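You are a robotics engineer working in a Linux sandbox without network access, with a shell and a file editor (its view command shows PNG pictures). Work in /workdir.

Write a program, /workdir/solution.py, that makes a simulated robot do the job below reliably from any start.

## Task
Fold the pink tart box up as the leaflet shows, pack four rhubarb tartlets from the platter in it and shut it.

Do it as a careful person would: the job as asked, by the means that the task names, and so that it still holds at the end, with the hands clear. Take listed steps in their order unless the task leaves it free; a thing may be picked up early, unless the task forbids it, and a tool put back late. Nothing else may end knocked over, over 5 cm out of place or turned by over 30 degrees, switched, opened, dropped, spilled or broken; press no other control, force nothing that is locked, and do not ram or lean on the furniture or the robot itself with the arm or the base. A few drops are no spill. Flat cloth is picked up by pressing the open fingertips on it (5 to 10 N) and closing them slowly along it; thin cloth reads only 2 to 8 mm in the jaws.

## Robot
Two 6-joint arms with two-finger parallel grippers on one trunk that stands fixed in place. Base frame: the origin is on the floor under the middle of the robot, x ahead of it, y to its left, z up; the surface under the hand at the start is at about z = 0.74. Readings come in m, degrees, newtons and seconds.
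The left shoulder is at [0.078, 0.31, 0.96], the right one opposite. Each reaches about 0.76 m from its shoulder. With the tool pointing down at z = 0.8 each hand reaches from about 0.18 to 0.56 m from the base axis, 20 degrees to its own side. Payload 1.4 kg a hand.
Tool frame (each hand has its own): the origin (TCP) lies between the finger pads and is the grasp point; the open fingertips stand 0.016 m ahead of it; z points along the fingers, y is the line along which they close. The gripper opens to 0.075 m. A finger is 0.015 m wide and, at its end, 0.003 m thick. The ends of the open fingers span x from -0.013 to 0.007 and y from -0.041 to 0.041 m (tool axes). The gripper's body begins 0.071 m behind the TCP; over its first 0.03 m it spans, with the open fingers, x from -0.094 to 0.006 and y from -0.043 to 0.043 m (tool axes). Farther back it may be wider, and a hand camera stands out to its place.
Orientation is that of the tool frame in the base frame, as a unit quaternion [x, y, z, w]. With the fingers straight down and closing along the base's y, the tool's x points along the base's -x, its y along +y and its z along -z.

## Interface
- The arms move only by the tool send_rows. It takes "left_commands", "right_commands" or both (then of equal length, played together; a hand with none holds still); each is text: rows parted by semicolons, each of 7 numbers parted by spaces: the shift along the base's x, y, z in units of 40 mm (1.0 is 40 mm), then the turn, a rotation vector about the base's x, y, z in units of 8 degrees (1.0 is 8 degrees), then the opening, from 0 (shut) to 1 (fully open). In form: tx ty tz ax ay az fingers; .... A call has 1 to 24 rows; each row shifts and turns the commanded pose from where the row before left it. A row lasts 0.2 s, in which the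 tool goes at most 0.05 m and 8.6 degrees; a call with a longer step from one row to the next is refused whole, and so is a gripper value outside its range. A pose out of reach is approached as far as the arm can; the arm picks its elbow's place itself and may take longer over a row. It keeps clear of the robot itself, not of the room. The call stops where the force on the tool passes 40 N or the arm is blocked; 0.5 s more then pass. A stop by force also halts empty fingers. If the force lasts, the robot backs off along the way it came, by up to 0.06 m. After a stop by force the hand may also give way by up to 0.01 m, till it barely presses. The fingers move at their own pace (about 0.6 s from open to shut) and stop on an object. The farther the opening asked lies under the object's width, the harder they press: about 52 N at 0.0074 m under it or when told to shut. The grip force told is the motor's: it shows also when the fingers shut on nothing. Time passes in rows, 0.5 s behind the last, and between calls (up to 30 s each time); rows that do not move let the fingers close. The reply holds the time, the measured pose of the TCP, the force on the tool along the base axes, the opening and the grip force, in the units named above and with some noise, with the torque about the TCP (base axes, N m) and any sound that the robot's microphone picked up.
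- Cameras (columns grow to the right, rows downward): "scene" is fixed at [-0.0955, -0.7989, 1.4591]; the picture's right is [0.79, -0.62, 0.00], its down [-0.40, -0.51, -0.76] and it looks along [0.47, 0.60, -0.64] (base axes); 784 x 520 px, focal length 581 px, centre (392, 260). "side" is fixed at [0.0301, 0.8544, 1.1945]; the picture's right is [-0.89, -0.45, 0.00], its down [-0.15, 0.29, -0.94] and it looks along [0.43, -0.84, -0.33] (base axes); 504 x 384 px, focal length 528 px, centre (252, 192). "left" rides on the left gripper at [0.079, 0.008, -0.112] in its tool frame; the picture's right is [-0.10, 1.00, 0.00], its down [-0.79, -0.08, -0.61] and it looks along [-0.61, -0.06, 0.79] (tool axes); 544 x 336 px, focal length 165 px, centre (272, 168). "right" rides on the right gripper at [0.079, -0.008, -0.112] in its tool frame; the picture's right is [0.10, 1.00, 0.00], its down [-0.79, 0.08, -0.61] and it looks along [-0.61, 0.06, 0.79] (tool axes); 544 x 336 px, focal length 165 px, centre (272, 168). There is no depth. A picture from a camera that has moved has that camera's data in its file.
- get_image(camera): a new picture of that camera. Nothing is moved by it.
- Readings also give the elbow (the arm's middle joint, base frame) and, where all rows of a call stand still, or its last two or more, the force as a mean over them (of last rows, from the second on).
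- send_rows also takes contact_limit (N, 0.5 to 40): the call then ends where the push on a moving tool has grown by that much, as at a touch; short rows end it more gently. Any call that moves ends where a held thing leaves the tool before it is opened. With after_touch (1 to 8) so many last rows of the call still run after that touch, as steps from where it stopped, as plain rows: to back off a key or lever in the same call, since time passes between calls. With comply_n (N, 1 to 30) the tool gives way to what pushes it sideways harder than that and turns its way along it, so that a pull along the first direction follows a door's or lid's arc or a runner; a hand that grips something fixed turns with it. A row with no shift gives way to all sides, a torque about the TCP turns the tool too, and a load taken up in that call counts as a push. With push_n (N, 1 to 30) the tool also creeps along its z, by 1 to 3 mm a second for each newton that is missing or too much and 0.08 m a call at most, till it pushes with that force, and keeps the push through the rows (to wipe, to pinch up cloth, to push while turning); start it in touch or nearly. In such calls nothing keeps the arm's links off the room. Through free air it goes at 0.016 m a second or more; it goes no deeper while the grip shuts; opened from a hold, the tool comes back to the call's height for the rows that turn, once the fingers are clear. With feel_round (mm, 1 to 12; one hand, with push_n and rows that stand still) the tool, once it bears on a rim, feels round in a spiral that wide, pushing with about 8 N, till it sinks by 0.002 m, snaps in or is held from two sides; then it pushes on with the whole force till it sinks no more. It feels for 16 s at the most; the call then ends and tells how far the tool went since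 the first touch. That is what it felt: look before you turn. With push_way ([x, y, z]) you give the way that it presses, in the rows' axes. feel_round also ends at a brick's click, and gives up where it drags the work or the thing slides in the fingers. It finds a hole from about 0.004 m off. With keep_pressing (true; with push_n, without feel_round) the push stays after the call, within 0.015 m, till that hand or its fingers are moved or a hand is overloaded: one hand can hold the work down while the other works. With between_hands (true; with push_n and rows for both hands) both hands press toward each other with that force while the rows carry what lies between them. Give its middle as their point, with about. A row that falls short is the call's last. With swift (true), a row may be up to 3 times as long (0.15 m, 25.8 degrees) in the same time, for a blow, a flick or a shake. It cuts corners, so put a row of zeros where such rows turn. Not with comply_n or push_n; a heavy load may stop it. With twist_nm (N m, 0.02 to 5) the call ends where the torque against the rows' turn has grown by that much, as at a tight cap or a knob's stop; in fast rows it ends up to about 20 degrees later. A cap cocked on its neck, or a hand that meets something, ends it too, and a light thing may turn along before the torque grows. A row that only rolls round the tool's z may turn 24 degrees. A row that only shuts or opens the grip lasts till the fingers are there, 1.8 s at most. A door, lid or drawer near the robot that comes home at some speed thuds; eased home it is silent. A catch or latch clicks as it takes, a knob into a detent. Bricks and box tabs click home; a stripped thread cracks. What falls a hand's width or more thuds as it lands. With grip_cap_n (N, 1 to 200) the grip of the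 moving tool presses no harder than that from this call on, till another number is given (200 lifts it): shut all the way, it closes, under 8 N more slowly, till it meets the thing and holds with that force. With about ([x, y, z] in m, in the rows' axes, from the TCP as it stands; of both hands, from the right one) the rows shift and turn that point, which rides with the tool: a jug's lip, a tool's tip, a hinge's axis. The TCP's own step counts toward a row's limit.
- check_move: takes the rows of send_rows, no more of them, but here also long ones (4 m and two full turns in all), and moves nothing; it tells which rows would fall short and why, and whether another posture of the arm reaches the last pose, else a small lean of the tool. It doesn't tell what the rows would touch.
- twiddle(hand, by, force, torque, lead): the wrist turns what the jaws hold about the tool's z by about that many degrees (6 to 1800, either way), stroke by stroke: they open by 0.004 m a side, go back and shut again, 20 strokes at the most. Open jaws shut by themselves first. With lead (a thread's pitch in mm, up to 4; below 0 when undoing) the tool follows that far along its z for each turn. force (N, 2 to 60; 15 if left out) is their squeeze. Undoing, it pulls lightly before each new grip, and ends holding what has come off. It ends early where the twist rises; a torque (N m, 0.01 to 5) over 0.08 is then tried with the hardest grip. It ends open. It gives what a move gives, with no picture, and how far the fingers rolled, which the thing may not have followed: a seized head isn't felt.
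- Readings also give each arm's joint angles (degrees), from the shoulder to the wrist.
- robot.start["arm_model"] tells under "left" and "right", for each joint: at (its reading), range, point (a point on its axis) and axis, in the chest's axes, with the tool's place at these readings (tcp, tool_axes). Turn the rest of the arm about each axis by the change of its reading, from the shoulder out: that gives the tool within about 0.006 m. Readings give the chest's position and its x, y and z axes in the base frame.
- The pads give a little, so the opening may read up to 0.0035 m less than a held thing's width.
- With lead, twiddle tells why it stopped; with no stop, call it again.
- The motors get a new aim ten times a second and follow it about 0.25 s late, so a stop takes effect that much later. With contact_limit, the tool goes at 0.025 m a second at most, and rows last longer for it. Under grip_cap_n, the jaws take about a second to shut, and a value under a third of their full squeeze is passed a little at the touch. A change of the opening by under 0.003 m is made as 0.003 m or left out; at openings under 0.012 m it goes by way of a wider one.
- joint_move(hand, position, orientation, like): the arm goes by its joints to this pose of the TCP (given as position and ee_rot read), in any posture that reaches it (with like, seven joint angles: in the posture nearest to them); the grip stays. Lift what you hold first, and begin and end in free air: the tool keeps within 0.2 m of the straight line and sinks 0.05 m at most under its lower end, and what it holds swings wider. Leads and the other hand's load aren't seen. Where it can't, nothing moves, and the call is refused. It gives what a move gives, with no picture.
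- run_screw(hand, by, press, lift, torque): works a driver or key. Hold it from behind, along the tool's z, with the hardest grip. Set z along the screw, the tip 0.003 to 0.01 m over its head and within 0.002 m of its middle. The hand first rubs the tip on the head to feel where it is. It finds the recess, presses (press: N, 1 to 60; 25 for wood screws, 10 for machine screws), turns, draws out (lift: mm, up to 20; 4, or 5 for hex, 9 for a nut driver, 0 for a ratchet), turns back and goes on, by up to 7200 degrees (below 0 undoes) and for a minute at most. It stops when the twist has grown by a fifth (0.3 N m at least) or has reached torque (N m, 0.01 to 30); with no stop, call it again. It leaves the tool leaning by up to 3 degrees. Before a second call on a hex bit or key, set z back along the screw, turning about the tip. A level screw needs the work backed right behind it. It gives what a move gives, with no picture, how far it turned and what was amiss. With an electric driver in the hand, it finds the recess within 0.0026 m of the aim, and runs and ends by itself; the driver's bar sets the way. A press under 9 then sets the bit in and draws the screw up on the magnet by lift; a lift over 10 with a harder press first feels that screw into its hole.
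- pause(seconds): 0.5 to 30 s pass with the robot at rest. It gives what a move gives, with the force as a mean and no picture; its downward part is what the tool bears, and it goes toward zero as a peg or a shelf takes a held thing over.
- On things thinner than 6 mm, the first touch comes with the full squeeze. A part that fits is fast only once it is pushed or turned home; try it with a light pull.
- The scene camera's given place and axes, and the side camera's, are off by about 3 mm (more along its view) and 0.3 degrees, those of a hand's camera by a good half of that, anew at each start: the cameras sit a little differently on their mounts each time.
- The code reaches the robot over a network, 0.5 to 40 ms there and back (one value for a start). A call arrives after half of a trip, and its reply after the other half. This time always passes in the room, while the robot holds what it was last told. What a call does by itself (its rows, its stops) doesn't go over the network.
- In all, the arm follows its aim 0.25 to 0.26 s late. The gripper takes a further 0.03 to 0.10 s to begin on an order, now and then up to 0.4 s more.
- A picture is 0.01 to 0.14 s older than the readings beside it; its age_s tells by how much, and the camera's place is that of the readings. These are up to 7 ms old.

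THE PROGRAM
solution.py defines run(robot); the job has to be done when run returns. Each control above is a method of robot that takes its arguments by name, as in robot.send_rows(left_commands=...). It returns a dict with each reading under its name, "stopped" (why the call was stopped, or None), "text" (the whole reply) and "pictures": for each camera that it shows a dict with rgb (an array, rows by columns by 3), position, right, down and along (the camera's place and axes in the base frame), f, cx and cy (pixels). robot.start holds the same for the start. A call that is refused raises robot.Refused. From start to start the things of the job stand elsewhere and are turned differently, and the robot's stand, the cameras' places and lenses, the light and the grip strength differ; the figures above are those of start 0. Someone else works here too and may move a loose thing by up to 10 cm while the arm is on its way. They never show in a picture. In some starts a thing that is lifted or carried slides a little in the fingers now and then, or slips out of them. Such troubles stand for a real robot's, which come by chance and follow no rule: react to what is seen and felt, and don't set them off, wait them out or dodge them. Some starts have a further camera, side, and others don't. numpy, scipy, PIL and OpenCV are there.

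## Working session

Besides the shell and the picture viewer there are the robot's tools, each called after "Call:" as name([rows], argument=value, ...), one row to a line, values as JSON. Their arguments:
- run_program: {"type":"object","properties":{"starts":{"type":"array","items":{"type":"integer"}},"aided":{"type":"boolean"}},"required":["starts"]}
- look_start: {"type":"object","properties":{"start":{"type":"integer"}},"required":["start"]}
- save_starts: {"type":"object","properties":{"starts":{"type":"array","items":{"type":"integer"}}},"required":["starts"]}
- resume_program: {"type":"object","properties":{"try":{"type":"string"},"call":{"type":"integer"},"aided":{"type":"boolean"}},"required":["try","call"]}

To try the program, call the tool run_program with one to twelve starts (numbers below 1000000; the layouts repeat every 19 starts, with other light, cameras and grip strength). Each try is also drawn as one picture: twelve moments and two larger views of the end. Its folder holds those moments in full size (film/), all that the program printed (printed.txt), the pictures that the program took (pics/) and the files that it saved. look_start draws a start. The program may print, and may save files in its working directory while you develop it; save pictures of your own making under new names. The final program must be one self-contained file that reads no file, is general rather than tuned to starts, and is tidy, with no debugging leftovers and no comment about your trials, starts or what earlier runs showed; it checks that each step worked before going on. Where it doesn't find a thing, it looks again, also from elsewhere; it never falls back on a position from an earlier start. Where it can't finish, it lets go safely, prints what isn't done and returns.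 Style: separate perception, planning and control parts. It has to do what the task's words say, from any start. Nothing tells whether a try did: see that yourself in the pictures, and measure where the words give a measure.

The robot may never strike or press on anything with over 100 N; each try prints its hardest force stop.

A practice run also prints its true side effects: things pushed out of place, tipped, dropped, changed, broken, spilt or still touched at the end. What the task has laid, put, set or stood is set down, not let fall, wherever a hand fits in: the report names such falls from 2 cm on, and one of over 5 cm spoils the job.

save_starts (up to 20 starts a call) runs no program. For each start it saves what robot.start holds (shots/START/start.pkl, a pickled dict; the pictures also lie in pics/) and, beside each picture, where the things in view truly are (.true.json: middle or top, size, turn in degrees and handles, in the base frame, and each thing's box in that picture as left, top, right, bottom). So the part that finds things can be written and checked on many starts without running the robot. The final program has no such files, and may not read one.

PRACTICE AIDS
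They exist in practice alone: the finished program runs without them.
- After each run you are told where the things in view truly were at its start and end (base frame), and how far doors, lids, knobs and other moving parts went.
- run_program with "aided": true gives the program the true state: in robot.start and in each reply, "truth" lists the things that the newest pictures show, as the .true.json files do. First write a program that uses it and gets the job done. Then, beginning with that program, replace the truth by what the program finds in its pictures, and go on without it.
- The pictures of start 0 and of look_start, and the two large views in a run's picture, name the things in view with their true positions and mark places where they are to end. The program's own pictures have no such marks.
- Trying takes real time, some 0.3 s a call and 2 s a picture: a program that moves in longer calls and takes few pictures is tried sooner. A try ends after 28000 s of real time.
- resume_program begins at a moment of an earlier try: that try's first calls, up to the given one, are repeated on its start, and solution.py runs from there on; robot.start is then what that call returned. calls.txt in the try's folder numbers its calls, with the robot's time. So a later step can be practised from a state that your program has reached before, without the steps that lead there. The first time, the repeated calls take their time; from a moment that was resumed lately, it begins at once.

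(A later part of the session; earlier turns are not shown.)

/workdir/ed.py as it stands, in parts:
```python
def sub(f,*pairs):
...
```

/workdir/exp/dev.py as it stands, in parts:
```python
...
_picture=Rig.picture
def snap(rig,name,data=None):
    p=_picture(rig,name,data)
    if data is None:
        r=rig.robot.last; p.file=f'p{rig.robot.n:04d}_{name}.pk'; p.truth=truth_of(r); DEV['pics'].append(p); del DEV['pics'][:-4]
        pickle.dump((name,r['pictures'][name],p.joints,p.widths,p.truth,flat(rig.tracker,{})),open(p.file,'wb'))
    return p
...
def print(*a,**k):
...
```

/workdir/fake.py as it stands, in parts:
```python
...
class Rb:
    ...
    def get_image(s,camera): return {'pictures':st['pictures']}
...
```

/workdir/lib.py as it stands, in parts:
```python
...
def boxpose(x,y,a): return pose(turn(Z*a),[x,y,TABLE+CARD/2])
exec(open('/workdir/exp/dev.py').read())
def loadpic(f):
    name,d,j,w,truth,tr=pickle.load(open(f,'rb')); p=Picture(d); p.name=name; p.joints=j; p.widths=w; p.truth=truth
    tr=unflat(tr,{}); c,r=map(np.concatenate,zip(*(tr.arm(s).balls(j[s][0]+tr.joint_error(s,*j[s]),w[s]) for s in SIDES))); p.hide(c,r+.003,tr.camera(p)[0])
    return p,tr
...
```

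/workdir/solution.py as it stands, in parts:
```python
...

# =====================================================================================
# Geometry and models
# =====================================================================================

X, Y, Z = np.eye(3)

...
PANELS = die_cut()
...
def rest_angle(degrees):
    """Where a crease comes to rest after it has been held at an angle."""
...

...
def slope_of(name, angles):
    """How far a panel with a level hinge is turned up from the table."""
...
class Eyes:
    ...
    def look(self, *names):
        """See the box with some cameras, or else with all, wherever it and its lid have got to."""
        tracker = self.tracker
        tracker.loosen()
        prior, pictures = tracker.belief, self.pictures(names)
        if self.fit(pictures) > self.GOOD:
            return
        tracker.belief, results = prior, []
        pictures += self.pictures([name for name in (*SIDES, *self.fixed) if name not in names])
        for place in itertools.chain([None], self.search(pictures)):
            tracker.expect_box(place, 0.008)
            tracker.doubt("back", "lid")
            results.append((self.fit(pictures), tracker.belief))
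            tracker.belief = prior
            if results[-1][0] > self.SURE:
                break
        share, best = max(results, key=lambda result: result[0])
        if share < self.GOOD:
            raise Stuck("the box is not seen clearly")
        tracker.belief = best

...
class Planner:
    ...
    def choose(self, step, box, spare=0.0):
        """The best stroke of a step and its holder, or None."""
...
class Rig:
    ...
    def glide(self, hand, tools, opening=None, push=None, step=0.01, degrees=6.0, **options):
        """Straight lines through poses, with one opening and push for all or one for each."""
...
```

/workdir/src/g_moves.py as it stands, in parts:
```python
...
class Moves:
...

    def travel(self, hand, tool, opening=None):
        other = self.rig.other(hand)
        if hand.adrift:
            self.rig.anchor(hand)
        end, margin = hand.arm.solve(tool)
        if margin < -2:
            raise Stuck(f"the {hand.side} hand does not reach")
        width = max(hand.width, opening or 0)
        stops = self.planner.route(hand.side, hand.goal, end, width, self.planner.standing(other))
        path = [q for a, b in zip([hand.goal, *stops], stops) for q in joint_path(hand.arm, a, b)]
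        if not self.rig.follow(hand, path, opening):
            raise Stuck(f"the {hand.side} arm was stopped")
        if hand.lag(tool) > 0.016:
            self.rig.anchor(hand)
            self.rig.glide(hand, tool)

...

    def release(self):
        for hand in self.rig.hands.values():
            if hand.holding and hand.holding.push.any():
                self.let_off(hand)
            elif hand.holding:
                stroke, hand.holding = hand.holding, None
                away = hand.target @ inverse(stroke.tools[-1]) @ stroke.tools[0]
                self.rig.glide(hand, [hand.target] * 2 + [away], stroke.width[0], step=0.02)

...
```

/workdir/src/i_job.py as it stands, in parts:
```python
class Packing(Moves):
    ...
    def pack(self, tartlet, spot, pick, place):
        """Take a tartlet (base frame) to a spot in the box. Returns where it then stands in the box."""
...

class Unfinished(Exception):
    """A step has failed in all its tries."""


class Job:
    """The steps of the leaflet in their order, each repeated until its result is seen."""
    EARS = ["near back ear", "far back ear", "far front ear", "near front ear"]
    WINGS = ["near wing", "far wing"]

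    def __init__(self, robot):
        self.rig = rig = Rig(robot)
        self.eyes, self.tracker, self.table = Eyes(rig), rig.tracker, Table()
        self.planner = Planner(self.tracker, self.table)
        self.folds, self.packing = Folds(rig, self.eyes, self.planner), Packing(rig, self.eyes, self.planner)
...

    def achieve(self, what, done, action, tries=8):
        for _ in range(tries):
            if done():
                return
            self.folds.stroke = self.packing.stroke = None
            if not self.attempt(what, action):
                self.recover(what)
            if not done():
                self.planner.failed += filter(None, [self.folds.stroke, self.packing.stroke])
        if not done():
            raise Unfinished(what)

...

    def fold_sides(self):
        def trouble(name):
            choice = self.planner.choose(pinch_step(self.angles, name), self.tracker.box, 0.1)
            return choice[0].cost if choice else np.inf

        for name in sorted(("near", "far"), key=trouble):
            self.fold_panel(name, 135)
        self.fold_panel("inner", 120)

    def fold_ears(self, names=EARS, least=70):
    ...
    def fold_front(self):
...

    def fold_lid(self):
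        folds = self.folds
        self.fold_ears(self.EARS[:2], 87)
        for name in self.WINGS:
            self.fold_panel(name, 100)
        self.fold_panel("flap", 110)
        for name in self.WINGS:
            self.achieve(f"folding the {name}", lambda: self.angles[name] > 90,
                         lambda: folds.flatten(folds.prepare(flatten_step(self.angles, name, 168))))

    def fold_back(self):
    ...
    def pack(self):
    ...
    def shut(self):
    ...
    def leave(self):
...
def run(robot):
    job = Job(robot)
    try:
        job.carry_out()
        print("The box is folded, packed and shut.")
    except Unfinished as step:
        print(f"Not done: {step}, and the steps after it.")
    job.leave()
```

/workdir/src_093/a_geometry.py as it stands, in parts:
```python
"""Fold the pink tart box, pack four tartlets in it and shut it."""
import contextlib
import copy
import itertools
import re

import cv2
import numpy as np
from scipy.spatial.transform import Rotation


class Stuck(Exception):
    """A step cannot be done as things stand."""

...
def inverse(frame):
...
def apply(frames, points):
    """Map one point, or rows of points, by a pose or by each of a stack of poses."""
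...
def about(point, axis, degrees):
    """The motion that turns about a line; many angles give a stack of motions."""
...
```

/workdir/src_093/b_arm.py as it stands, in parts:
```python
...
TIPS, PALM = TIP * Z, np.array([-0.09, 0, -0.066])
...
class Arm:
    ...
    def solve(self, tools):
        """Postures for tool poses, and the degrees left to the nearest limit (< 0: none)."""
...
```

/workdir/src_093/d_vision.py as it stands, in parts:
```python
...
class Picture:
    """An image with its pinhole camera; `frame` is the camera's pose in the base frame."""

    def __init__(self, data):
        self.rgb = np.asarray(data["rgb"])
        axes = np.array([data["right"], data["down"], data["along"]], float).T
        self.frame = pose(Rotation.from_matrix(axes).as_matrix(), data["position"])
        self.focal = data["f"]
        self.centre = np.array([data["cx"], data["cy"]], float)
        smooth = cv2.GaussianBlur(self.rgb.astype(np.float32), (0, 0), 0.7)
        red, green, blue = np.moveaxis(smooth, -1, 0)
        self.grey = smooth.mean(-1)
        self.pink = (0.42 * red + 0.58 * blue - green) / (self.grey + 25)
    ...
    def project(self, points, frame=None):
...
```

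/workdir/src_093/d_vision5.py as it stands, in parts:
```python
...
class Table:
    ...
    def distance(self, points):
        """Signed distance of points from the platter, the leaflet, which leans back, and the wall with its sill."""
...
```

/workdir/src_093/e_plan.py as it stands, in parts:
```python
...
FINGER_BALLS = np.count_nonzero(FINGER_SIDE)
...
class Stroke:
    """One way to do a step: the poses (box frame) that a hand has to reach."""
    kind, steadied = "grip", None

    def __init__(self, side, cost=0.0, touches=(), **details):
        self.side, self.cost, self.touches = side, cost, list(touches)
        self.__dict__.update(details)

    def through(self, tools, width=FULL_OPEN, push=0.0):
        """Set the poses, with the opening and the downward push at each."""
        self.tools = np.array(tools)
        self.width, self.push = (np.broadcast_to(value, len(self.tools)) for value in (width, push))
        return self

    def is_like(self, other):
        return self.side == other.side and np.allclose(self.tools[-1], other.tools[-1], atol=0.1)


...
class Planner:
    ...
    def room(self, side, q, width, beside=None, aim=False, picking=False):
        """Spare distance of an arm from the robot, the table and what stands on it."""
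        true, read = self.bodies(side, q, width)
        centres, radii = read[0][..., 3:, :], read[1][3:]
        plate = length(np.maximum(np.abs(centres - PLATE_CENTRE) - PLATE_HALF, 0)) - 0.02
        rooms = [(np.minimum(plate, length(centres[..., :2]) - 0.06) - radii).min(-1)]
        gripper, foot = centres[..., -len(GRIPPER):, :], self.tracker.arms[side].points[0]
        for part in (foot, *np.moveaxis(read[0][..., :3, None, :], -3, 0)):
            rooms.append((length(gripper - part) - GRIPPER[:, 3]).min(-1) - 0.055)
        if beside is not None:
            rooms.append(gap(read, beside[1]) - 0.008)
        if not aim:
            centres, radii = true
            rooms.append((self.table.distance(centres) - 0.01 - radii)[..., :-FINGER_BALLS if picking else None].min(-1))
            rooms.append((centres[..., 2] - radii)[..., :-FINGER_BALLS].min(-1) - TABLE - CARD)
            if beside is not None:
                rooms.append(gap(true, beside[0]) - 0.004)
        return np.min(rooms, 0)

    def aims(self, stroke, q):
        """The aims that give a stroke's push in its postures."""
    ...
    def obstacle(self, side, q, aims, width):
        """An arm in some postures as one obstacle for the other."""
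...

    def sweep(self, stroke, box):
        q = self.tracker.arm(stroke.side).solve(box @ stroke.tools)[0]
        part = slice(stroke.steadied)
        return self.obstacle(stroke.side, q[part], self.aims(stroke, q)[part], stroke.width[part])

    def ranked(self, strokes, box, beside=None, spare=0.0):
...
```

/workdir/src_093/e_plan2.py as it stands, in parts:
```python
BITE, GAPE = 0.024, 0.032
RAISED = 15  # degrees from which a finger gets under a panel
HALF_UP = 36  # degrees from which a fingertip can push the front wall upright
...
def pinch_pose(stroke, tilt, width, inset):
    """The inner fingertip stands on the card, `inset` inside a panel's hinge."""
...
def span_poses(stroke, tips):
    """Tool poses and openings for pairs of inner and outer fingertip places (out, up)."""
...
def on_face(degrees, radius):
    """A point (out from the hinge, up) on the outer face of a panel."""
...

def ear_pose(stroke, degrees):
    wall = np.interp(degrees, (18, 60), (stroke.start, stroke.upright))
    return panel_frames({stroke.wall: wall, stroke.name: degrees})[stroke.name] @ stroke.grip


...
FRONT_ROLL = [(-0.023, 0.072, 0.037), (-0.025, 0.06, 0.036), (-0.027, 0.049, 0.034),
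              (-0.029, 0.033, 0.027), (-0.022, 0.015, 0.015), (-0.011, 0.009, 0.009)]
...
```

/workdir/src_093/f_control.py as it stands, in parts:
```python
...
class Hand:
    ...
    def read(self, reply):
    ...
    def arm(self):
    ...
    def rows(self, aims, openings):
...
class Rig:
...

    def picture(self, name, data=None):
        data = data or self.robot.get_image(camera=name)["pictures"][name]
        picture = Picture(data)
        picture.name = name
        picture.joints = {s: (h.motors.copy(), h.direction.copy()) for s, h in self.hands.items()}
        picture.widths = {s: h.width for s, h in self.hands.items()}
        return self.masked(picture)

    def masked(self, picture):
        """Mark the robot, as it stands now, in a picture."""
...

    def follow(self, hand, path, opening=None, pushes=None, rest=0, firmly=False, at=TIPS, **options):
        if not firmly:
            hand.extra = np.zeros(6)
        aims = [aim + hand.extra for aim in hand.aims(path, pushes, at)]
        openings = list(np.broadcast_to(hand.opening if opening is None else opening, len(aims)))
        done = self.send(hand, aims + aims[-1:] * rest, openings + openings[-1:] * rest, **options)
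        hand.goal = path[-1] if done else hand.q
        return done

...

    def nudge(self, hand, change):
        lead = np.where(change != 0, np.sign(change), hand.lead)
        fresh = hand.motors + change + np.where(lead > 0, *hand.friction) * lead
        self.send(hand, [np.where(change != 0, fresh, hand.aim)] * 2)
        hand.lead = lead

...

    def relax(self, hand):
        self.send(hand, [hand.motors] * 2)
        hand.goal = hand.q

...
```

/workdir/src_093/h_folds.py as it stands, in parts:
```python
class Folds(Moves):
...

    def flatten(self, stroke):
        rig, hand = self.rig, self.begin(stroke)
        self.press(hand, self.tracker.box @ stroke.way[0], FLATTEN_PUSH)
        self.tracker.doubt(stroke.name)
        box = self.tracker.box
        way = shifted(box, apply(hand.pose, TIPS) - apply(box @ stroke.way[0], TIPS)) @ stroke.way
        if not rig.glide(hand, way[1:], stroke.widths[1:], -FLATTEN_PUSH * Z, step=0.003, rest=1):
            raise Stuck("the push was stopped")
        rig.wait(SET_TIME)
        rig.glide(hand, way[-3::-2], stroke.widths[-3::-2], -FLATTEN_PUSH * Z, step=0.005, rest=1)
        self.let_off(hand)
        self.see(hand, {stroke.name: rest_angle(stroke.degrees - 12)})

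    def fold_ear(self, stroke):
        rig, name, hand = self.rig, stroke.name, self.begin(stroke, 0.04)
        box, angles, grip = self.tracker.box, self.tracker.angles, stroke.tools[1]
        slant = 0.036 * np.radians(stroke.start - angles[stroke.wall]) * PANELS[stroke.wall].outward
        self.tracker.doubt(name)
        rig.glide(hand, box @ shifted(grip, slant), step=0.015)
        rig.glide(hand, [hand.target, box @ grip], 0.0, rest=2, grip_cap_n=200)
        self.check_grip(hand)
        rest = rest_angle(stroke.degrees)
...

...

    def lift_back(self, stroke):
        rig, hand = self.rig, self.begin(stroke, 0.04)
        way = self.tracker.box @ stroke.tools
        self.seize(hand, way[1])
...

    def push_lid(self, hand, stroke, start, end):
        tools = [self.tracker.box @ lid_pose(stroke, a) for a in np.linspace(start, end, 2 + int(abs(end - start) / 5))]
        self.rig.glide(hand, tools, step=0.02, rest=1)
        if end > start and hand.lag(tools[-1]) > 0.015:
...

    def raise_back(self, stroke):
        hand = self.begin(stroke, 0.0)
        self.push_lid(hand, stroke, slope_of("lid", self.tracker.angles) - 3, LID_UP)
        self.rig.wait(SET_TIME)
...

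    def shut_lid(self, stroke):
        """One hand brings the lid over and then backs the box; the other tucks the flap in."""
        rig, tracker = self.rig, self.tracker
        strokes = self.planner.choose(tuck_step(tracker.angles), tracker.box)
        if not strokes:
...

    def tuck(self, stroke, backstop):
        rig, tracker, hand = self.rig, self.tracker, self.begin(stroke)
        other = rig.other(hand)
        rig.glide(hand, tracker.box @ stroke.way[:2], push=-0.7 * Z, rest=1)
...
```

```bash
cd /workdir && sed -n '/^def ear_step/,/^def tart_step/p' src/e_plan2.py; sed -n '/^def lookout_step/,$p' src/e_plan2.py
```

```text
def ear_step(angles, name, start=None):
    """Take an ear from above by its faces and twist it in. If its wall leans out at the
    `start` (degrees), the ear's tip rises over a ridge in the card."""
    ear, strokes = PANELS[name], []
    wall = PANELS[ear.parent]
    spot = wall.pivot + 0.03 * wall.outward + (EAR_Y + 0.04) * ear.outward
    locked = angles["front"] > 80
    for side, flip, upright, lean, degrees in itertools.product(
            SIDES, (1, -1), (89,) if locked else (86, 80), (0, 12, -12), (159,) if locked else (159, 146, 130)):
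        rotation = np.array([np.cross(flip * Z, -wall.outward), flip * Z, -wall.outward]).T
        stroke = Stroke(side, abs(lean) / 60 + (159 - degrees) / 40, lineage(name), name=name,
                        wall=ear.parent, start=start or upright, upright=upright, degrees=degrees,
                        grip=tool_at(turn_deg(Z, lean) @ rotation, spot, (-0.008, 0, TIP)))
        tools = [ear_pose(stroke, a) for a in np.linspace(max(angles[name], -12), degrees, 5)]
        strokes.append(stroke.through([backed(tools[0], 0.05), *tools, backed(tools[2], 0.06)], 0.03))
    other = "far" if ear.parent == "near" else "near"
    places = [0.055] + [0.12] * bool(angles[f"{other} front ear"] < 8)
    return Step(angles, strokes, tray_holds(angles) if locked else hold_strokes(other, angles[other] + 3, places)
                + hold_strokes("inner", slope_of("inner", angles) + 3, (0, 0.06, -0.06)))


# Angles of the front wall and of the roll on it while the hand that holds the roll lifts both.
FRONT_LIFT = [(0, 68), (14, 70), (28, 64), (40, 54), (20, 60)]
# Ways of the outer fingertip (tilt, distance out from the hinge, height): from under the
# front wall till that stands, and from behind the half-raised wall till that stands.
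FRONT_SHOVE = [(-45, 0.085, 0.08), (-45, 0.07, 0.007), (-45, 0.039, 0.008), (-45, 0.034, 0.02),
               (-45, 0.0, 0.04), (-45, 0.04, 0.04), (-45, 0.085, 0.08)]
FRONT_PUSH = [(-52, 0.09, 0.07), (-52, 0.038, 0.02), (-52, 0.002, 0.036)]
# The inner fingertip strokes the inner wall in and down, which draws the top strip over:
# its distance out from the hinge, its height, and the height of the outer fingertip.
FRONT_ROLL = [(-0.023, 0.072, 0.037), (-0.025, 0.06, 0.036), (-0.027, 0.049, 0.034),
              (-0.029, 0.033, 0.027), (-0.022, 0.015, 0.015), (-0.011, 0.009, 0.009)]


def lift_step(angles):
    """Lift the front wall by the inner wall and push it upright from below."""
    strokes, front = hinge_grips("inner", (15, 30), (0,)), PANELS["front"]
    for stroke in strokes:
        lift = [about(front.pivot, front.axis, wall) @ face_pose(stroke, roll) for wall, roll in FRONT_LIFT]
        stroke.lift = np.array([backed(lift[0], 0.05), *lift, backed(lift[-1], 0.05)])
        stroke.panel, stroke.hinge = front, front.pivot
        stroke.shove = np.array([outer_pose(stroke, tilt, FULL_OPEN, *at) for tilt, *at in FRONT_SHOVE])
        stroke.through([*stroke.lift, *stroke.shove], 0.05)
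    return Step(angles, strokes, pin_strokes([(0, -0.03)]))


def roll_step(angles):
    """Push the front wall upright, roll the inner wall in and press it home with the palm."""
    strokes = []
    for stroke in hinge_grips("front", (12, 20), (0.045, -0.045, 0.03, -0.03)):
        if stroke.rotation[0, 0] * stroke.hinge[0] < 0:
            continue
        stroke.shove = np.array([outer_pose(stroke, tilt, FULL_OPEN, *at) for tilt, *at in FRONT_PUSH])
        stroke.roll, stroke.widths = span_poses(stroke, [((out, up), on_face(90, height)) for out, up, height in FRONT_ROLL])
        upright = upright_tool(stroke.rotation[:, 1])
        stroke.seat = np.array([
            tool_at(upright @ turn_deg(Y, lean), stroke.hinge - 0.0035 * Y + height * Z, (-0.011, 0, TIP))
            for lean, height in ((10, 0.012), (18, 0.012), (25, 0.012))])
        stroke.away = np.array([stroke.seat[1], backed(stroke.seat[0], 0.06)])
        stroke.touches += ["near front ear", "far front ear", "near", "far"]
        strokes.append(stroke.through([*stroke.shove, *stroke.roll, *stroke.seat, *stroke.away], 0.05))
    return Step(angles, strokes, straddle_strokes(angles))


# Degrees of the lid's way: at the first the back wall stands, at the second the hands change over.
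LID_UP, LID_HANDED = 104, 150


def lid_angles(degrees):
    """The back wall rises first, then the lid goes over; 180 degrees is shut."""
    back = np.interp(degrees, (0, 25, LID_UP), (0, 25, 90))
    return {"back": back, "lid": degrees - back}


def lid_frame(degrees):
    return panel_frames(lid_angles(degrees))["lid"]


def tray_holds(angles):
    """Grips on the locked walls that leave the lid room to go past upright."""
    sides = [stroke for wall in ("near", "far") for stroke in hold_strokes(wall, 88, (0.05, 0.072))]
    fronts = hold_strokes("front", 90)
    for stroke in fronts:
        stroke.through([shifted(tool, -0.0035 * Y) for tool in stroke.tools], stroke.width).cost += 0.6
    return clear_of_card(sides + fronts, {**angles, **lid_angles(LID_UP + 10)}, 0.008)


# Angles of the back wall and the lid while the hand on the flap lifts both.
BACK_LIFT = [(0, 0), (8, 8), (20, 12), (36, 12), (52, 12), (66, 12), (46, 6), (26, 0)]


def back_step(angles):
    """Lift the lid by its flap, which bends the back wall up."""
    strokes = hinge_grips("flap", (15, 30, 45), (0, -0.04))
    for stroke in strokes:
        grip = face_pose(stroke, angles["flap"] + 5)
        tools = [panel_frames({"back": back, "lid": lid})["lid"] @ grip for back, lid in BACK_LIFT]
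        stroke.through([backed(tools[0], 0.06), *tools, backed(tools[-1], 0.06)], 0.04)
    return Step(angles, strokes, tray_holds(angles))


def lid_pose(stroke, degrees):
    """The shut fingers touch the outside of the lid, and slide toward its hinge as it goes down."""
    lid, over = lid_frame(degrees), np.interp(degrees, (LID_UP, LID_HANDED), (0, 1))
    lean = np.interp(degrees, (70, LID_HANDED), (stroke.lean, 35))
    rotation = leaning(stroke.yaw + 35 * over, lean) @ turn_deg(Z, stroke.roll)
    tool = tool_at(rotation, apply(lid, (0.03 * over - 0.056, 0.07 * over + 0.03 - FLAP_Y, -CARD / 2)))
    centres, radii = gripper_centres(inverse(lid) @ tool, 0.0), GRIPPER[:, 3]
    beside = np.maximum(PANELS["lid"].outside_by(centres), 0)
    above = beside < radii
    depth = (centres[above, 2] + np.sqrt(radii[above] ** 2 - beside[above] ** 2)).max() + CARD / 2
    return shifted(tool, -depth * lid[:3, 2])


def lid_step(angles, degrees=LID_HANDED):
    """Push the back wall upright and the lid on over the box."""
    strokes, start = [], slope_of("lid", angles) - 3
    for yaw, lean, roll in itertools.product((-20, 0, 20, 40), (50, 60, 70), (70, 90)):
        stroke = Stroke("right", abs(yaw - 10) / 100 + abs(lean - 60) / 100, NAMES, yaw=yaw, lean=lean, roll=roll)
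        tools = [lid_pose(stroke, a) for a in np.linspace(start, degrees, 8)]
        strokes.append(stroke.through([backed(tools[0], 0.06), *tools], 0.0))
    if degrees <= LID_UP:
        return Step(angles, strokes, tray_holds(angles))
    return Step(angles, strokes, clear_of_card(stop_strokes("left", -0.045, 1), {**angles, **lid_angles(degrees + 5)}))


def stop_strokes(side, x, end):
    """The shut fingertips stand against the front wall (end 1) or the back wall (end -1)."""
    strokes = []
    for yaw, lean, roll in itertools.product((45, 65, 90), (25, 40, 55), (0, 30, 60, 90)):
        tool = tool_at(leaning(-end * yaw, lean) @ turn_deg(Z, -end * roll), (x, end * END_Y, 0.033))
        centres = gripper_centres(tool, 0.0)
        beyond = END_Y + CARD / 2 - (end * centres[:, 1] - GRIPPER[:, 3])[centres[:, 2] < WALL].min()
        tool = shifted(tool, end * beyond * Y)
        strokes.append(Stroke(side, abs(lean - 45) / 100, ["front", "back"], kind="stop").through(
            [shifted(tool, (0, end * 0.065, 0.04)), shifted(tool, end * 0.012 * Y), tool], 0.0))
    return strokes


# One fingertip keeps the lid down while the other folds the flap in behind the front wall:
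# degrees of the lid's way and of the flap, and how far from its hinge the flap is touched.
TUCK = [(160, 52, 0.033), (160, 72, 0.032), (160, 90, 0.031), (161, 107, 0.03),
        (166, 107, 0.028), (171, 105, 0.023)]


def tuck_step(angles):
    """Tuck the flap in and press the lid shut."""
    def point(degrees, flap=0, beyond=-0.028):
        frame = panel_frames({**lid_angles(degrees), "flap": flap})["flap"]
        return apply(frame, (0, -FLAP_Y - beyond, -CARD / 2))[1:] - (END_Y, 0)

    def spanning(degrees, tilt, width):
        return point(degrees), point(degrees) + width * heading(tilt)[:2]

    tips = [spanning(LID_HANDED, -20, FULL_OPEN), spanning(160, -20, FULL_OPEN), spanning(160, -6, FULL_OPEN),
            *[(point(at[0]), point(*at)) for at in TUCK],
            spanning(173, -20, 0.04), spanning(175, -11, 0.055), spanning(179, -11, 0.06),
            spanning(180, -15, 0.001)]
    strokes = [stroke for stroke in hinge_grips("front", (15, 30), (0, -0.025)) if stroke.side == "left"]
    for stroke in strokes:
        stroke.way, stroke.widths = span_poses(stroke, tips)
        stroke.touches = NAMES
        stroke.through([backed(stroke.way[0], 0.04), *stroke.way], [FULL_OPEN, *stroke.widths])
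    return Step({**angles, **lid_angles(160)}, strokes, stop_strokes("right", 0, -1))


# Places of the tartlets on the floor of the box, the back row first.
SPOTS = np.array([(x, y - 0.002, CARD / 2) for y in (-0.035, 0.035) for x in (0.035, -0.035)])
ON_SPOT = 0.015
LEANS = (0, 12, 24, 34, 44)
TART_GRIP, TART_OPENING, CARRY_HEIGHT = 0.0455, 0.065, 0.068


def tart_step(angles, spot, others, opening, grasps):
def lookout_step(angles, spot, sides=SIDES):
    """Hold a hand's camera so that it sees a spot (box frame) past the fingers."""
    strokes = []
    for side, yaw, lean, distance in itertools.product(sides, range(-180, 180, 20), (0, 20, 40), (0.3, 0.4)):
        rotation = leaning(yaw, lean)
        tool = tool_at(rotation, spot - distance * leaning(yaw, lean + 15)[:, 2], camera_mount(side)[:3, 3])
        room = (box_distance(gripper_centres(tool, FULL_OPEN), panel_frames(angles)) - GRIPPER[:, 3]).min()
        if room > 0.05:
            strokes.append(Stroke(side, lean / 100 + 3 * distance).through([tool]))
    return Step(angles, strokes)
```

```bash
cd /workdir && for r in runs/09[23]_*; do echo "${r:5:3}_${r:14} $(grep '   ! ' $r/trace.txt | grep -i 'heard' | sed 's/   ! //; s/ heard / /' | cut -c1-50 | tr '\n' ';') seats $(grep -c '^[0-9]* seat' $r/trace.txt)"; done; grep -h '   ! ' runs/093_*/trace.txt | grep -v heard | sed 's/   ! [0-9]* //; s/row [0-9]*//; s/[0-9.]\+/N/g' | cut -c1-130 | sort | uniq -c | sort -rn | head
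```

```text
092_32 278 click, click; seats 4
092_33 245 click, click; seats 4
092_34 299 click, click; seats 4
092_35 292 click, click; seats 4
092_39 327 click, click; seats 5
092_40 274 click, click; seats 4
092_41 258 click, click; seats 4
092_42 306 click, click; seats 4
092_43 305 click, click; seats 4
092_44 313 click, click; seats 4
092_46 322 click, click; seats 5
092_47 255 click, click; seats 4
093_47 263 click, click; seats 4
093_49 286 click, click; seats 4
093_56 295 click, click; seats 4
093_57 258 click, click; seats 4
093_58 303 click, click; seats 5
093_60 260 click, click; seats 5
093_63 269 click, click; seats 4
093_64 327 click, click; seats 5
093_67 314 click, click; seats 5
093_69 310 click, click; seats 4
093_71 267 click, click; seats 4
093_74 337 click, click; seats 4
     14 stopped  (left hand): the held thing left the tool; the commanded pose is now the measured one
      6 stopped  (right hand): the arm was blocked (hand on something outside); the commanded pose is now the measured one
      5 stopped  (right hand): the force on the tool passed its limit at N N (the readings are from after the stop); the commanded pose is
      2 stopped  (right hand): the held thing left the tool; the commanded pose is now the measured one
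      1 right hand out of reach, appro  (row N: the arm can't take that pose from this posture; short by N m and N degrees)
```

```bash
cd /workdir; sed -n '/== .* tuck/,$p' runs/093_start60/trace.txt | cut -c1-120; grep -o '"name": "pink tart box[^}]*}' shots/0/pics/*scene.true.json | cut -c1-420 | head -5; ls shots/0 shots/0/pics
```

```text
== 485 tuck front l0.0 371,-149,6
486 travel l 0,83,145 d0,1,-3 w75.0 F-3,2,-1 g0 b3,-2,0 
487 LOOK le 74 e2,2,-1 NW92+4 top82+4 in97-4 
488 tuck l 4,78,89 d4,-1,1 w75.0 F1,-1,0 g0 b2,1,-1 lid=69 
489 let_go r -61,-51,146 d-1,-1,-2 w0.0 F0,1,-2 g42 b2,1,-1 
== 489 hold stop r0.1 372,-152,7
490 travel r -1,-164,71 d-2,1,-2 w0.0 F-2,2,1 g42 b2,1,-1 
491 LOOK ri 70 e1,-3,0 top82+4 in97-4 NW92+4 
492 hold r -2,-100,30 d-2,0,-3 w0.0 F1,0,-3 g43 b1,-3,0 
493 tuck l 0,81,94 d0,0,-4 w75.0 F-4,3,0 g0 b1,-3,0 lid=70 
494 tuck l 0,77,92 d0,5,-5 w57.2 F-1,2,1 g0 b1,-3,0 
495 tuck l 0,66,88 d0,-2,-5 w51.0 F3,-3,1 g0 b1,-3,0 flap=62 bk=89 lid=75 
496 tuck l 0,62,88 d0,-1,-3 w44.2 F2,-1,0 g1 b1,-3,0 flap=79 bk=87 
497 tuck l -1,58,84 d-1,-2,-3 w36.5 F2,0,0 g1 b1,-3,0 flap=96 NB=89 FB=89 lid=77 
498 tuck l -1,62,71 d-1,0,-5 w35.6 F-1,2,1 g1 b0,-4,0 flap=92 lid=82 
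499 tuck l -1,64,62 d-1,-1,-2 w31.9 F-3,4,2 g0 b0,-5,0 lid=85 
500 tuck l 0,68,58 d0,-3,-4 w40.5 F-2,0,2 g0 b0,3,0 lid=87 
   T 501 rhub 413,-168,755 tilt 0
   T 501 rhub 340,-174,755 tilt 0
   T 501 rhub 406,-101,755 tilt 0
   T 501 rhub 337,-107,755 tilt 0
501 tuck l 1,73,56 d1,-6,-3 w54.6 F-3,2,2 g0 b0,15,-1 
502 tuck l 2,71,55 d2,-11,7 w60.1 F2,-2,13 g0 b1,17,-1 
503 let_off l 2,70,56 d0,-1,1 w60.5 F-3,3,5 g0 b1,17,-1 
504 let_off l -1,71,123 d-3,0,-7 w60.5 F0,0,-1 g0 b1,19,0 
505 tuck l -1,71,126 d-3,0,-4 w0.0 F1,0,-2 g42 b1,19,0 
506 tuck l 1,62,49 d1,8,-2 w0.0 F-1,0,3 g42 b1,19,0 flap=86 lid=93 
507 let_off l 1,63,45 d0,2,-4 w0.0 F-4,3,2 g42 b1,19,0 
508 let_off l 0,65,116 d-1,3,-8 w0.0 F-1,0,-2 g42 b1,19,0 
509 let_go r -32,-132,84 d0,0,-2 w0.0 F0,1,-2 g41 b1,19,0 
512 LOOK lescsi 93 e0,-1,0 top82+4 in97-4 flap85+5 NW91+5 
=> 512 tuck front l0.0 b-1,-1,0 lid=94 NB=90 bk=88 flap=85
=> 512 shut_lid grip r0.2 b-1,-1,0
=> CK shut 512 980
=> PRINT 512 DONE shut
513 travel l -33,537,224 d4,0,4 w0.0 F2,0,0 g42 b-1,-1,0 
514 travel r -119,-265,217 d1,-1,-5 w0.0 F-2,1,-1 g42 b-1,-1,0 
"name": "pink tart box", "centre": [0.414, -0.271, 0.741], "size": [0.173, 0.183, 0.003], "yaw": 175.0, "tilt": 0, "foot_top_z": [0.74, 0.743], "box": [364, 260, 505, 360]}
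"name": "pink tart box inside", "top": [0.414, -0.273, 0.743], "size": [0.146, 0.146], "yaw": 175.0}
"name": "pink tart box right front ear", "centre": [0.313, -0.144, 0.741], "handles": [[0.319, -0.122, 0.741]], "moves": "turns", "axis": [1.0, -0.09, 0.0], "pivot": [0.31, -0.173, 0.741], "now": -0.0, "shut_open": [90.0, 0.0], "box": [330, 277, 363, 305]}
"name": "pink tart box right side", "centre": [0.303, -0.261, 0.741], "moves": "turns", "axis": [0.09, 1.0, 0.0], "pivot": [0.328, -0.263, 0.741], "now": 0.0, "shut_open": [90.0, 0.0], "box": [340, 295, 422, 373]}
"name": "pink tart box front wall", "centre": [0.424, -0.155, 0.741], "moves": "turns", "axis": [1.0, -0.09, 0.0], "pivot": [0.422, -0.18, 0.741], "now": -0.0, "shut_open": [90.0, 0.0], "box": [349, 246, 441, 294]}
shots/0:
pics
start.pkl

shots/0/pics:
000_left.json
000_left.png
000_left.true.json
000_right.json
000_right.png
000_right.true.json
000_scene.json
000_scene.png
000_scene.true.json
000_side.json
000_side.png
000_side.true.json
```

```bash
cd /workdir && sed -n '28,80p' src/d_vision.py; sed -n '1,75p' src/d_vision2.py; cat src/*.py > /tmp/all.py; python3 - <<'E'
import re,ast,collections
s=open('/tmp/all.py').read(); t=ast.parse(s); c=collections.Counter(re.findall(r'\w+',s))
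names=set()
for n in ast.walk(t):
    if isinstance(n,(ast.FunctionDef,ast.ClassDef)): names.add(n.name)
    if isinstance(n,ast.Name) and isinstance(n.ctx,ast.Store): names.add(n.id)
    if isinstance(n,ast.Attribute) and isinstance(n.ctx,ast.Store): names.add(n.attr)
print('once',[n for n in names if c[n]<2])
for f in ast.walk(t):
    if isinstance(f,ast.FunctionDef):
        loads={n.id for n in ast.walk(f) if isinstance(n,ast.Name) and isinstance(n.ctx,ast.Load)}
        st={n.id for n in ast.walk(f) if isinstance(n,ast.Name) and isinstance(n.ctx,ast.Store)}|{a.arg for a in f.args.args}
        u=st-loads-{'_','self'}
        if u: print(f.name,u)
print([ (i+1,len(l)) for i,l in enumerate(s.split('\n')) if len(l)>120])
E
```

```text
        self.robot = self.card = None

    def hide(self, centres, radii, frame):
        """Note where the robot's plate, and balls round its arms, hide the scene.
        `card` is then 1 on the card, -1 off it and 0 where the robot is in the way."""
        height, width = self.grey.shape
        rays = unit(self.rays(np.stack(np.meshgrid(np.arange(1.5, width, 4), np.arange(1.5, height, 4)), -1), frame))
        offsets = centres - frame[:3, 3]
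        apart = length(offsets) > radii + 0.008
        mask = (rays @ offsets[apart].T > np.sqrt(length(offsets[apart]) ** 2 - radii[apart] ** 2)).any(-1)
        ends = [(PLATE_CENTRE + sign * PLATE_HALF - frame[:3, 3]) / (rays + 1e-9) for sign in (-1, 1)]
        mask |= np.minimum(*ends).max(-1, initial=0) < np.maximum(*ends).min(-1)
        self.robot = cv2.resize(mask.astype(np.float32), (width, height))
        self.card = np.where(self.pink > PINK, 1, self.robot - 1)

    def project(self, points, frame=None):
        local = apply(inverse(self.frame if frame is None else frame), points)
        return self.centre + self.focal * local[..., :2] / np.maximum(local[..., 2:], 1e-3)

    def rays(self, pixels, frame=None):
        local = (np.asarray(pixels) - self.centre) / self.focal
        local = np.concatenate([local, np.ones_like(local[..., :1])], -1)
        return local @ (self.frame if frame is None else frame)[:3, :3].T

    def shows(self, pixels, border=2):
        height, width = self.grey.shape
        return ((pixels >= border) & (pixels <= (width - 1 - border, height - 1 - border))).all(-1)


def sample(image, pixels):
    pixels = np.asarray(pixels, np.float32)
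    grid = pixels if pixels.ndim == 3 else pixels[None]
    values = cv2.remap(image, grid, None, cv2.INTER_LINEAR, borderMode=cv2.BORDER_REPLICATE)
    return values if pixels.ndim == 3 else values[0]


def cast(frames, origin, rays):
    """Index of the first panel on each ray (-1 for none) and its depth."""
    depth, hit = np.full(len(rays), np.inf), np.full(len(rays), -1)
    for index, name in enumerate(NAMES):
        start, way = apply(inverse(frames[name]), origin), rays @ frames[name][:3, :3]
        t = (np.sign(start[2]) * CARD / 2 - start[2]) / (way[:, 2] + 1e-12)
        found = (t > 0) & (t < depth) & (PANELS[name].outside_by(start + t[:, None] * way) < 0)
        depth[found], hit[found] = t[found], index
    return hit, depth


def rim_samples(spacing=0.005):
    """Points along the outline of each panel with their outward normals (flat blank)."""
    result = {}
    for name, panel in PANELS.items():
        points, normals = [], []
        for corner, edge, normal in zip(panel.outline, panel.edges, panel.normals):
            count = max(1, int(np.linalg.norm(edge) / spacing))
            points += [corner + edge * (i + 0.5) / count for i in range(count)]
            normals += [normal] * count
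        points, normals = np.array(points), np.array(normals)
        beyond = points + 0.0003 * normals
        crease = np.any([p.outside_by(beyond) < 0 for p in PANELS.values()], 0)
        result[name] = points, normals, crease
    return result


RIMS = rim_samples()
CARRIES = np.array([[crease in lineage(name) for crease in NAMES] for name in NAMES])


class Edges:
    """The edges of the box that a camera (pose in the box frame) should see: its outline, where
    the pink ends, and the cut rims in front of other card, which show as lines without pink."""

    def __init__(self, picture, camera, angles):
        self.picture, self.camera = picture, camera
        self.frames = panel_frames(angles)
        eye = camera[:3, 3]
        parts = []
        for index, name in enumerate(NAMES):
            frame = self.frames[name]
            points, normals, crease = RIMS[name]
            face = np.sign(apply(inverse(frame), eye)[2]) * CARD / 2 * Z
            parts.append((apply(frame, points + face), apply(frame, points - face), normals @ frame[:3, :3].T,
                          np.cross(Z, normals) @ frame[:3, :3].T, crease, np.full(len(points), index)))
        points, behind, outward, along, crease, panel = map(np.concatenate, zip(*parts))
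        pixels = picture.project(points, camera)
        across = unit((picture.project(points + 1e-4 * along, camera) - pixels)[:, ::-1] * (1, -1))
        across *= np.sign(((picture.project(points + 1e-3 * outward, camera) - pixels) * across).sum(1))[:, None]
        width = ((picture.project(behind, camera) - pixels) * across).sum(1)
        depth = (points - eye) @ camera[:3, 2]
        inside, _ = cast(self.frames, eye, picture.rays(pixels - 1.5 * across, camera))
        close, close_depth = cast(self.frames, eye, picture.rays(pixels + 1.5 * across, camera))
        beyond, beyond_depth = cast(self.frames, eye, picture.rays(pixels + 5 * across, camera))
        outline = (close < 0) & (beyond < 0)
        rim = ~crease & (width > 0.8) & (beyond >= 0) & (beyond_depth > depth)
        seen = picture.shows(pixels, 4) & (depth > 0.03) & (inside == panel)
        seen &= (close_depth > depth - 0.004) & (outline | rim)
        self.points, self.pixels, self.across = points[seen], pixels[seen], across[seen]
        self.panel, self.outline, self.width = panel[seen], outline[seen], width[seen]

    def match(self, reach):
        """How many pixels outward each edge is seen, whether it is seen, and whether it should be."""
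        if len(self.pixels) == 0:
            return np.zeros(0), np.zeros(0, bool), np.zeros(0, bool)
        steps = np.arange(-reach - 3, reach + 3.01, 0.5)
        middles = self.pixels + (~self.outline * self.width / 2)[:, None] * self.across
        line = middles[:, None] + steps[:, None] * self.across[:, None]
        pink, hidden = sample(self.picture.pink, line), sample(self.picture.robot, line) > 0.5
        before, middle, after = pink[:, :-12], pink[:, 6:-6], pink[:, 12:]
        ends = (after < -0.02) | ((after < np.minimum(0.1, 0.45 * before)) & ~hidden[:, 12:])
        goes_on = (after > PINK) & ~hidden[:, 6:-6]
        outline = self.outline[:, None]
        strength = np.where(outline, pink[:, 4:-8] - pink[:, 8:-4], 2 * (np.minimum(before, after) - middle))
        fits = (before > PINK) & np.where(outline, ends, goes_on) & self.picture.shows(line[:, 6:-6])
        score = strength * fits * (1 - 0.5 * (steps[6:-6] / reach) ** 2)
        best = np.clip(score.argmax(1), 1, score.shape[1] - 2)
        rows = np.arange(len(best))
        a, b, c = (strength[rows, best + k] for k in (-1, 0, 1))
        fine = np.clip(0.5 * (a - c) / np.minimum(a - 2 * b + c, -1e-6), -1, 1)
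        return steps[6:-6][best] + 0.5 * fine, score[rows, best] > 0.04, ~hidden[:, len(steps) // 2 + 6]

    def support(self):
        """How many more edges are seen where they should be than are missing."""
        offset, found, due = self.match(2)
once ['__getitem__', 'run']
shut_lid {'rig'}
[(490, 122), (1074, 121), (1444, 125), (2094, 121), (2419, 121), (2537, 124)]
```

```bash
cd /workdir && grep -n "Picture\|widths\|steadied" fake.py lib.py exp/dev.py exp/e40.py | cut -c1-160; cat exp/e40.py; for n in 490 1074 1444 2094 2419 2537; do sed -n ${n}p /tmp/all.py; done; cat > /tmp/p.py <<'E'
from ed import *
sub('src/a_geometry.py',('"""Fold the pink tart box, pack four tartlets in it and shut it."""\n',
'''"""Fold the pink tart box, pack four tartlets in it and shut it.

Models:      the arms' kinematics, and the box's die-cut as a tree of hinged panels.
Perception:  fits that die-cut to the pictures, which gives the box's place, the angle of each
             crease and the arms' own errors; finds the tartlets and what stands round about.
Planning:    lists the strokes that can do a step, picks one that is in reach and clear of
             everything, or else a place to slide the box to.
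Control:     turns poses and pushes into aims for the soft joints, and makes the motions.
The job:     the steps in their order, each checked by eye and repeated if it has not worked.

Lengths are in metres and forces in newtons.
"""
'''))
sub('src/d_vision.py',('''    """An image with its pinhole camera; `frame` is the camera's pose in the base frame."""

    def __init__(self, data):
''','''    """An image with its pinhole camera; `frame` is the camera's pose in the base frame, and
    `joints` holds each arm's motor angles and the directions in which they last turned."""

    def __init__(self, name, data, joints):
        self.name, self.joints = name, joints
'''),
("""    def project(self, points, frame=None):
        local = apply(inverse(self.frame if frame is None else frame), points)""","""    def project(self, points, frame):
        local = apply(inverse(frame), points)"""),
("def rays(self, pixels, frame=None):","def rays(self, pixels, frame):"),
("(self.frame if frame is None else frame)[:3, :3].T","frame[:3, :3].T"))
sub('src/f_control.py',('''    def picture(self, name, data=None):
        data = data or self.robot.get_image(camera=name)["pictures"][name]
        picture = Picture(data)
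        picture.name = name
        picture.joints = {s: (h.motors.copy(), h.direction.copy()) for s, h in self.hands.items()}
        picture.widths = {s: h.width for s, h in self.hands.items()}
        return self.masked(picture)
''','''    def picture(self, name):
        data = self.robot.get_image(camera=name)["pictures"][name]
        joints = {side: (hand.motors.copy(), hand.direction.copy()) for side, hand in self.hands.items()}
        return self.masked(Picture(name, data, joints))
'''),
("    def follow(self, hand, path, opening=None, pushes=None, rest=0, firmly=False, at=TIPS, **options):\n",
 '    def follow(self, hand, path, opening=None, pushes=None, rest=0, firmly=False, at=TIPS, **options):\n        """Go through true postures, one a row, and stay for `rest` rows. False if the arm was stopped."""\n'),
("    def relax(self, hand):\n",'    def relax(self, hand):\n        """Aim at where the arm is, so that it pushes no more."""\n'),
("    def nudge(self, hand, change):\n",'    def nudge(self, hand, change):\n        """Turn some joints a little, by aiming just beyond their friction."""\n'))
sub('src/e_plan.py',('    kind, steadied = "grip", None\n','    kind = "grip"\n'),
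('''    def sweep(self, stroke, box):
        q = self.tracker.arm(stroke.side).solve(box @ stroke.tools)[0]
        part = slice(stroke.steadied)
        return self.obstacle(stroke.side, q[part], self.aims(stroke, q)[part], stroke.width[part])
''','''    def sweep(self, stroke, box):
        q = self.tracker.arm(stroke.side).solve(box @ stroke.tools)[0]
        return self.obstacle(stroke.side, q, self.aims(stroke, q), stroke.width)
'''),
("""            rooms.append((self.table.distance(centres) - 0.01 - radii)[..., :-FINGER_BALLS if picking else None].min(-1))
""","""            things = self.table.distance(centres) - 0.01 - radii
            rooms.append(things[..., :-FINGER_BALLS if picking else None].min(-1))
"""))
sub('src/d_vision2.py',("""        across *= np.sign(((picture.project(points + 1e-3 * outward, camera) - pixels) * across).sum(1))[:, None]
""","""        away = picture.project(points + 1e-3 * outward, camera) - pixels
        across *= np.sign((away * across).sum(1))[:, None]
"""))
sub('lib.py',("p=Picture(d); p.name=name; p.joints=j; p.widths=w","p=Picture(name,d,j); p.widths=w"))
sub('exp/dev.py',("    p=_picture(rig,name,data)\n","    p=_picture(rig,name); p.widths={s:h.width for s,h in rig.hands.items()}\n"))
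E
PYTHONPATH=. python3 /tmp/p.py
```

```text
lib.py:33:    name,d,j,w,truth,tr=pickle.load(open(f,'rb')); p=Picture(d); p.name=name; p.joints=j; p.widths=w; p.truth=truth
exp/dev.py:56:        pickle.dump((name,r['pictures'][name],p.joints,p.widths,p.truth,flat(rig.tracker,{})),open(p.file,'wb'))
def run(robot):
    finish(begin_job(robot))
BORDERS = [np.linspace(p.outline, p.outline + p.edges, 5, endpoint=False, axis=1).reshape(-1, 3) for p in PANELS.values()]
            rooms.append((self.table.distance(centres) - 0.01 - radii)[..., :-FINGER_BALLS if picking else None].min(-1))
        stroke.roll, stroke.widths = span_poses(stroke, [((out, up), on_face(90, height)) for out, up, height in FRONT_ROLL])
        rig.glide(hand, [box @ pinch_pose(stroke, t, width, 0.003) for t in np.arange(0, stroke.tilt + 1, 3)], push=push)
        self.achieve(f"folding the {name} panel", lambda: slope_of(name, self.angles) > rest_angle(degrees) - 12, action)
        for step in (self.fold_sides, self.fold_ears, self.fold_front, self.fold_lid, self.fold_back, self.pack, self.shut):
```

```bash
cd /workdir && cat > /tmp/p.py <<'E'
from ed import *
sub('src/d_vision2.py',("endpoint=False, axis=1).reshape(-1, 3) for p in PANELS.values()]","endpoint=False, axis=1).reshape(-1, 3)\n           for p in PANELS.values()]"))
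sub('src/e_plan2.py',("""        stroke.roll, stroke.widths = span_poses(stroke, [((out, up), on_face(90, height)) for out, up, height in FRONT_ROLL])
""","""        tips = [((out, up), on_face(90, height)) for out, up, height in FRONT_ROLL]
        stroke.roll, stroke.widths = span_poses(stroke, tips)
"""),
("BITE, GAPE = 0.024, 0.032\n","BITE, GAPE = 0.024, 0.032  # how deep the jaws take a panel, and how far they open for it\n"),
("def ear_pose(stroke, degrees):\n",'def ear_pose(stroke, degrees):\n    """The jaws hold an ear that is bent by some degrees."""\n'))
sub('src/h_folds.py',("""        rig.glide(hand, [box @ pinch_pose(stroke, t, width, 0.003) for t in np.arange(0, stroke.tilt + 1, 3)], push=push)
""","""        tilts = np.arange(0, stroke.tilt + 1, 3)
        rig.glide(hand, [box @ pinch_pose(stroke, tilt, width, 0.003) for tilt in tilts], push=push)
"""),
("""        rig, tracker = self.rig, self.tracker
        strokes = self.planner.choose(tuck_step""","""        tracker = self.tracker
        strokes = self.planner.choose(tuck_step"""),
("    def flatten(self, stroke):\n",'    def flatten(self, stroke):\n        """Lay a standing panel nearly flat, so that it springs back to upright."""\n'),
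("    def fold_ear(self, stroke):\n",'    def fold_ear(self, stroke):\n        """Take an ear by its faces, twist it far in and hold it there."""\n'),
("    def lift_back(self, stroke):\n",'    def lift_back(self, stroke):\n        """Lift the lid by its flap till the fingers can get under it."""\n'),
("    def push_lid(self, hand, stroke, start, end):\n",'    def push_lid(self, hand, stroke, start, end):\n        """Follow the lid over a part of its way, and go back if it jams."""\n'),
("    def raise_back(self, stroke):\n",'    def raise_back(self, stroke):\n        """Push the back wall upright and let its crease set."""\n'),
("    def tuck(self, stroke, backstop):\n",'    def tuck(self, stroke, backstop):\n        """Take over the lid, fold its flap in behind the front wall and press it down."""\n'))
sub('src/g_moves.py',("    def travel(self, hand, tool, opening=None):\n",'    def travel(self, hand, tool, opening=None):\n        """Go to a pose on a way that keeps clear of everything."""\n'),
("    def release(self):\n",'    def release(self):\n        """The hands that steady the box let go of it."""\n'))
sub('src/i_job.py',("""        self.achieve(f"folding the {name} panel", lambda: slope_of(name, self.angles) > rest_angle(degrees) - 12, action)
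""","""        least = rest_angle(degrees) - 12
        self.achieve(f"folding the {name} panel", lambda: slope_of(name, self.angles) > least, action)
"""),
("""        for step in (self.fold_sides, self.fold_ears, self.fold_front, self.fold_lid, self.fold_back, self.pack, self.shut):
            step()
""","""        self.fold_sides()
        self.fold_ears()
        self.fold_front()
        self.fold_lid()
        self.fold_back()
        self.pack()
        self.shut()
"""),
("""class Unfinished(Exception):""","""# =====================================================================================
# The job
# =====================================================================================

class Unfinished(Exception):"""),
('"""The steps of the leaflet in their order, each repeated until its result is seen."""','"""Folding, packing and shutting; each step is repeated until its result is seen."""'),
("    def achieve(self, what, done, action, tries=8):\n",'    def achieve(self, what, done, action, tries=8):\n        """Repeat an action till it has worked, each time with other strokes if there are any."""\n'),
("    def fold_sides(self):\n",'    def fold_sides(self):\n        """Raise the side walls, and crease the inner wall, by which the front wall is lifted later."""\n'),
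("    def fold_lid(self):\n",'    def fold_lid(self):\n        """Crease the wings and the flap while the lid lies flat, and clear the back wall\'s way of ears."""\n'),
("""        print(f"Not done: {step}, and the steps after it.")
    job.leave()
""","""        print(f"Not done: {step}, and the steps after it.")
    finally:
        job.leave()
"""))
E
PYTHONPATH=. python3 /tmp/p.py
cat > final.sh <<'E'
#!/bin/sh
cd /workdir; cat src/*.py | sed -e :a -e '/^\n*$/{$d;N;ba' -e '}' > solution.py; python3 -m py_compile solution.py; wc -l solution.py
E
chmod +x final.sh; ./mk.sh e40; ./fall.sh 1 2 3 4 5 10 12 16; ./final.sh; tail -12 solution.py; grep -n "truth\|open(\|pickle\|DEV" solution.py
```

```text
 1 DONE shut 1 S 1 cpu 52 sim 775 moves 7 
 1 DONE shut 1 S 2 cpu 69 sim 755 moves 7 
 1 DONE shut 1 S 3 cpu 48 sim 747 moves 6 
 1 DONE shut 1 S 4 cpu 57 sim 740 moves 4 
 1 DONE shut 1 S 5 cpu 51 sim 746 moves 7 
 1 DONE shut 1 S 10 cpu 34 sim 745 moves 6 
 1 DONE shut 1 S 12 cpu 41 sim 782 moves 9 
 1 DONE shut 1 S 16 cpu 42 sim 752 moves 4 
2588 solution.py
        self.shut()


def run(robot):
    job = Job(robot)
    try:
        job.carry_out()
        print("The box is folded, packed and shut.")
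    except Unfinished as step:
        print(f"Not done: {step}, and the steps after it.")
    finally:
        job.leave()
```

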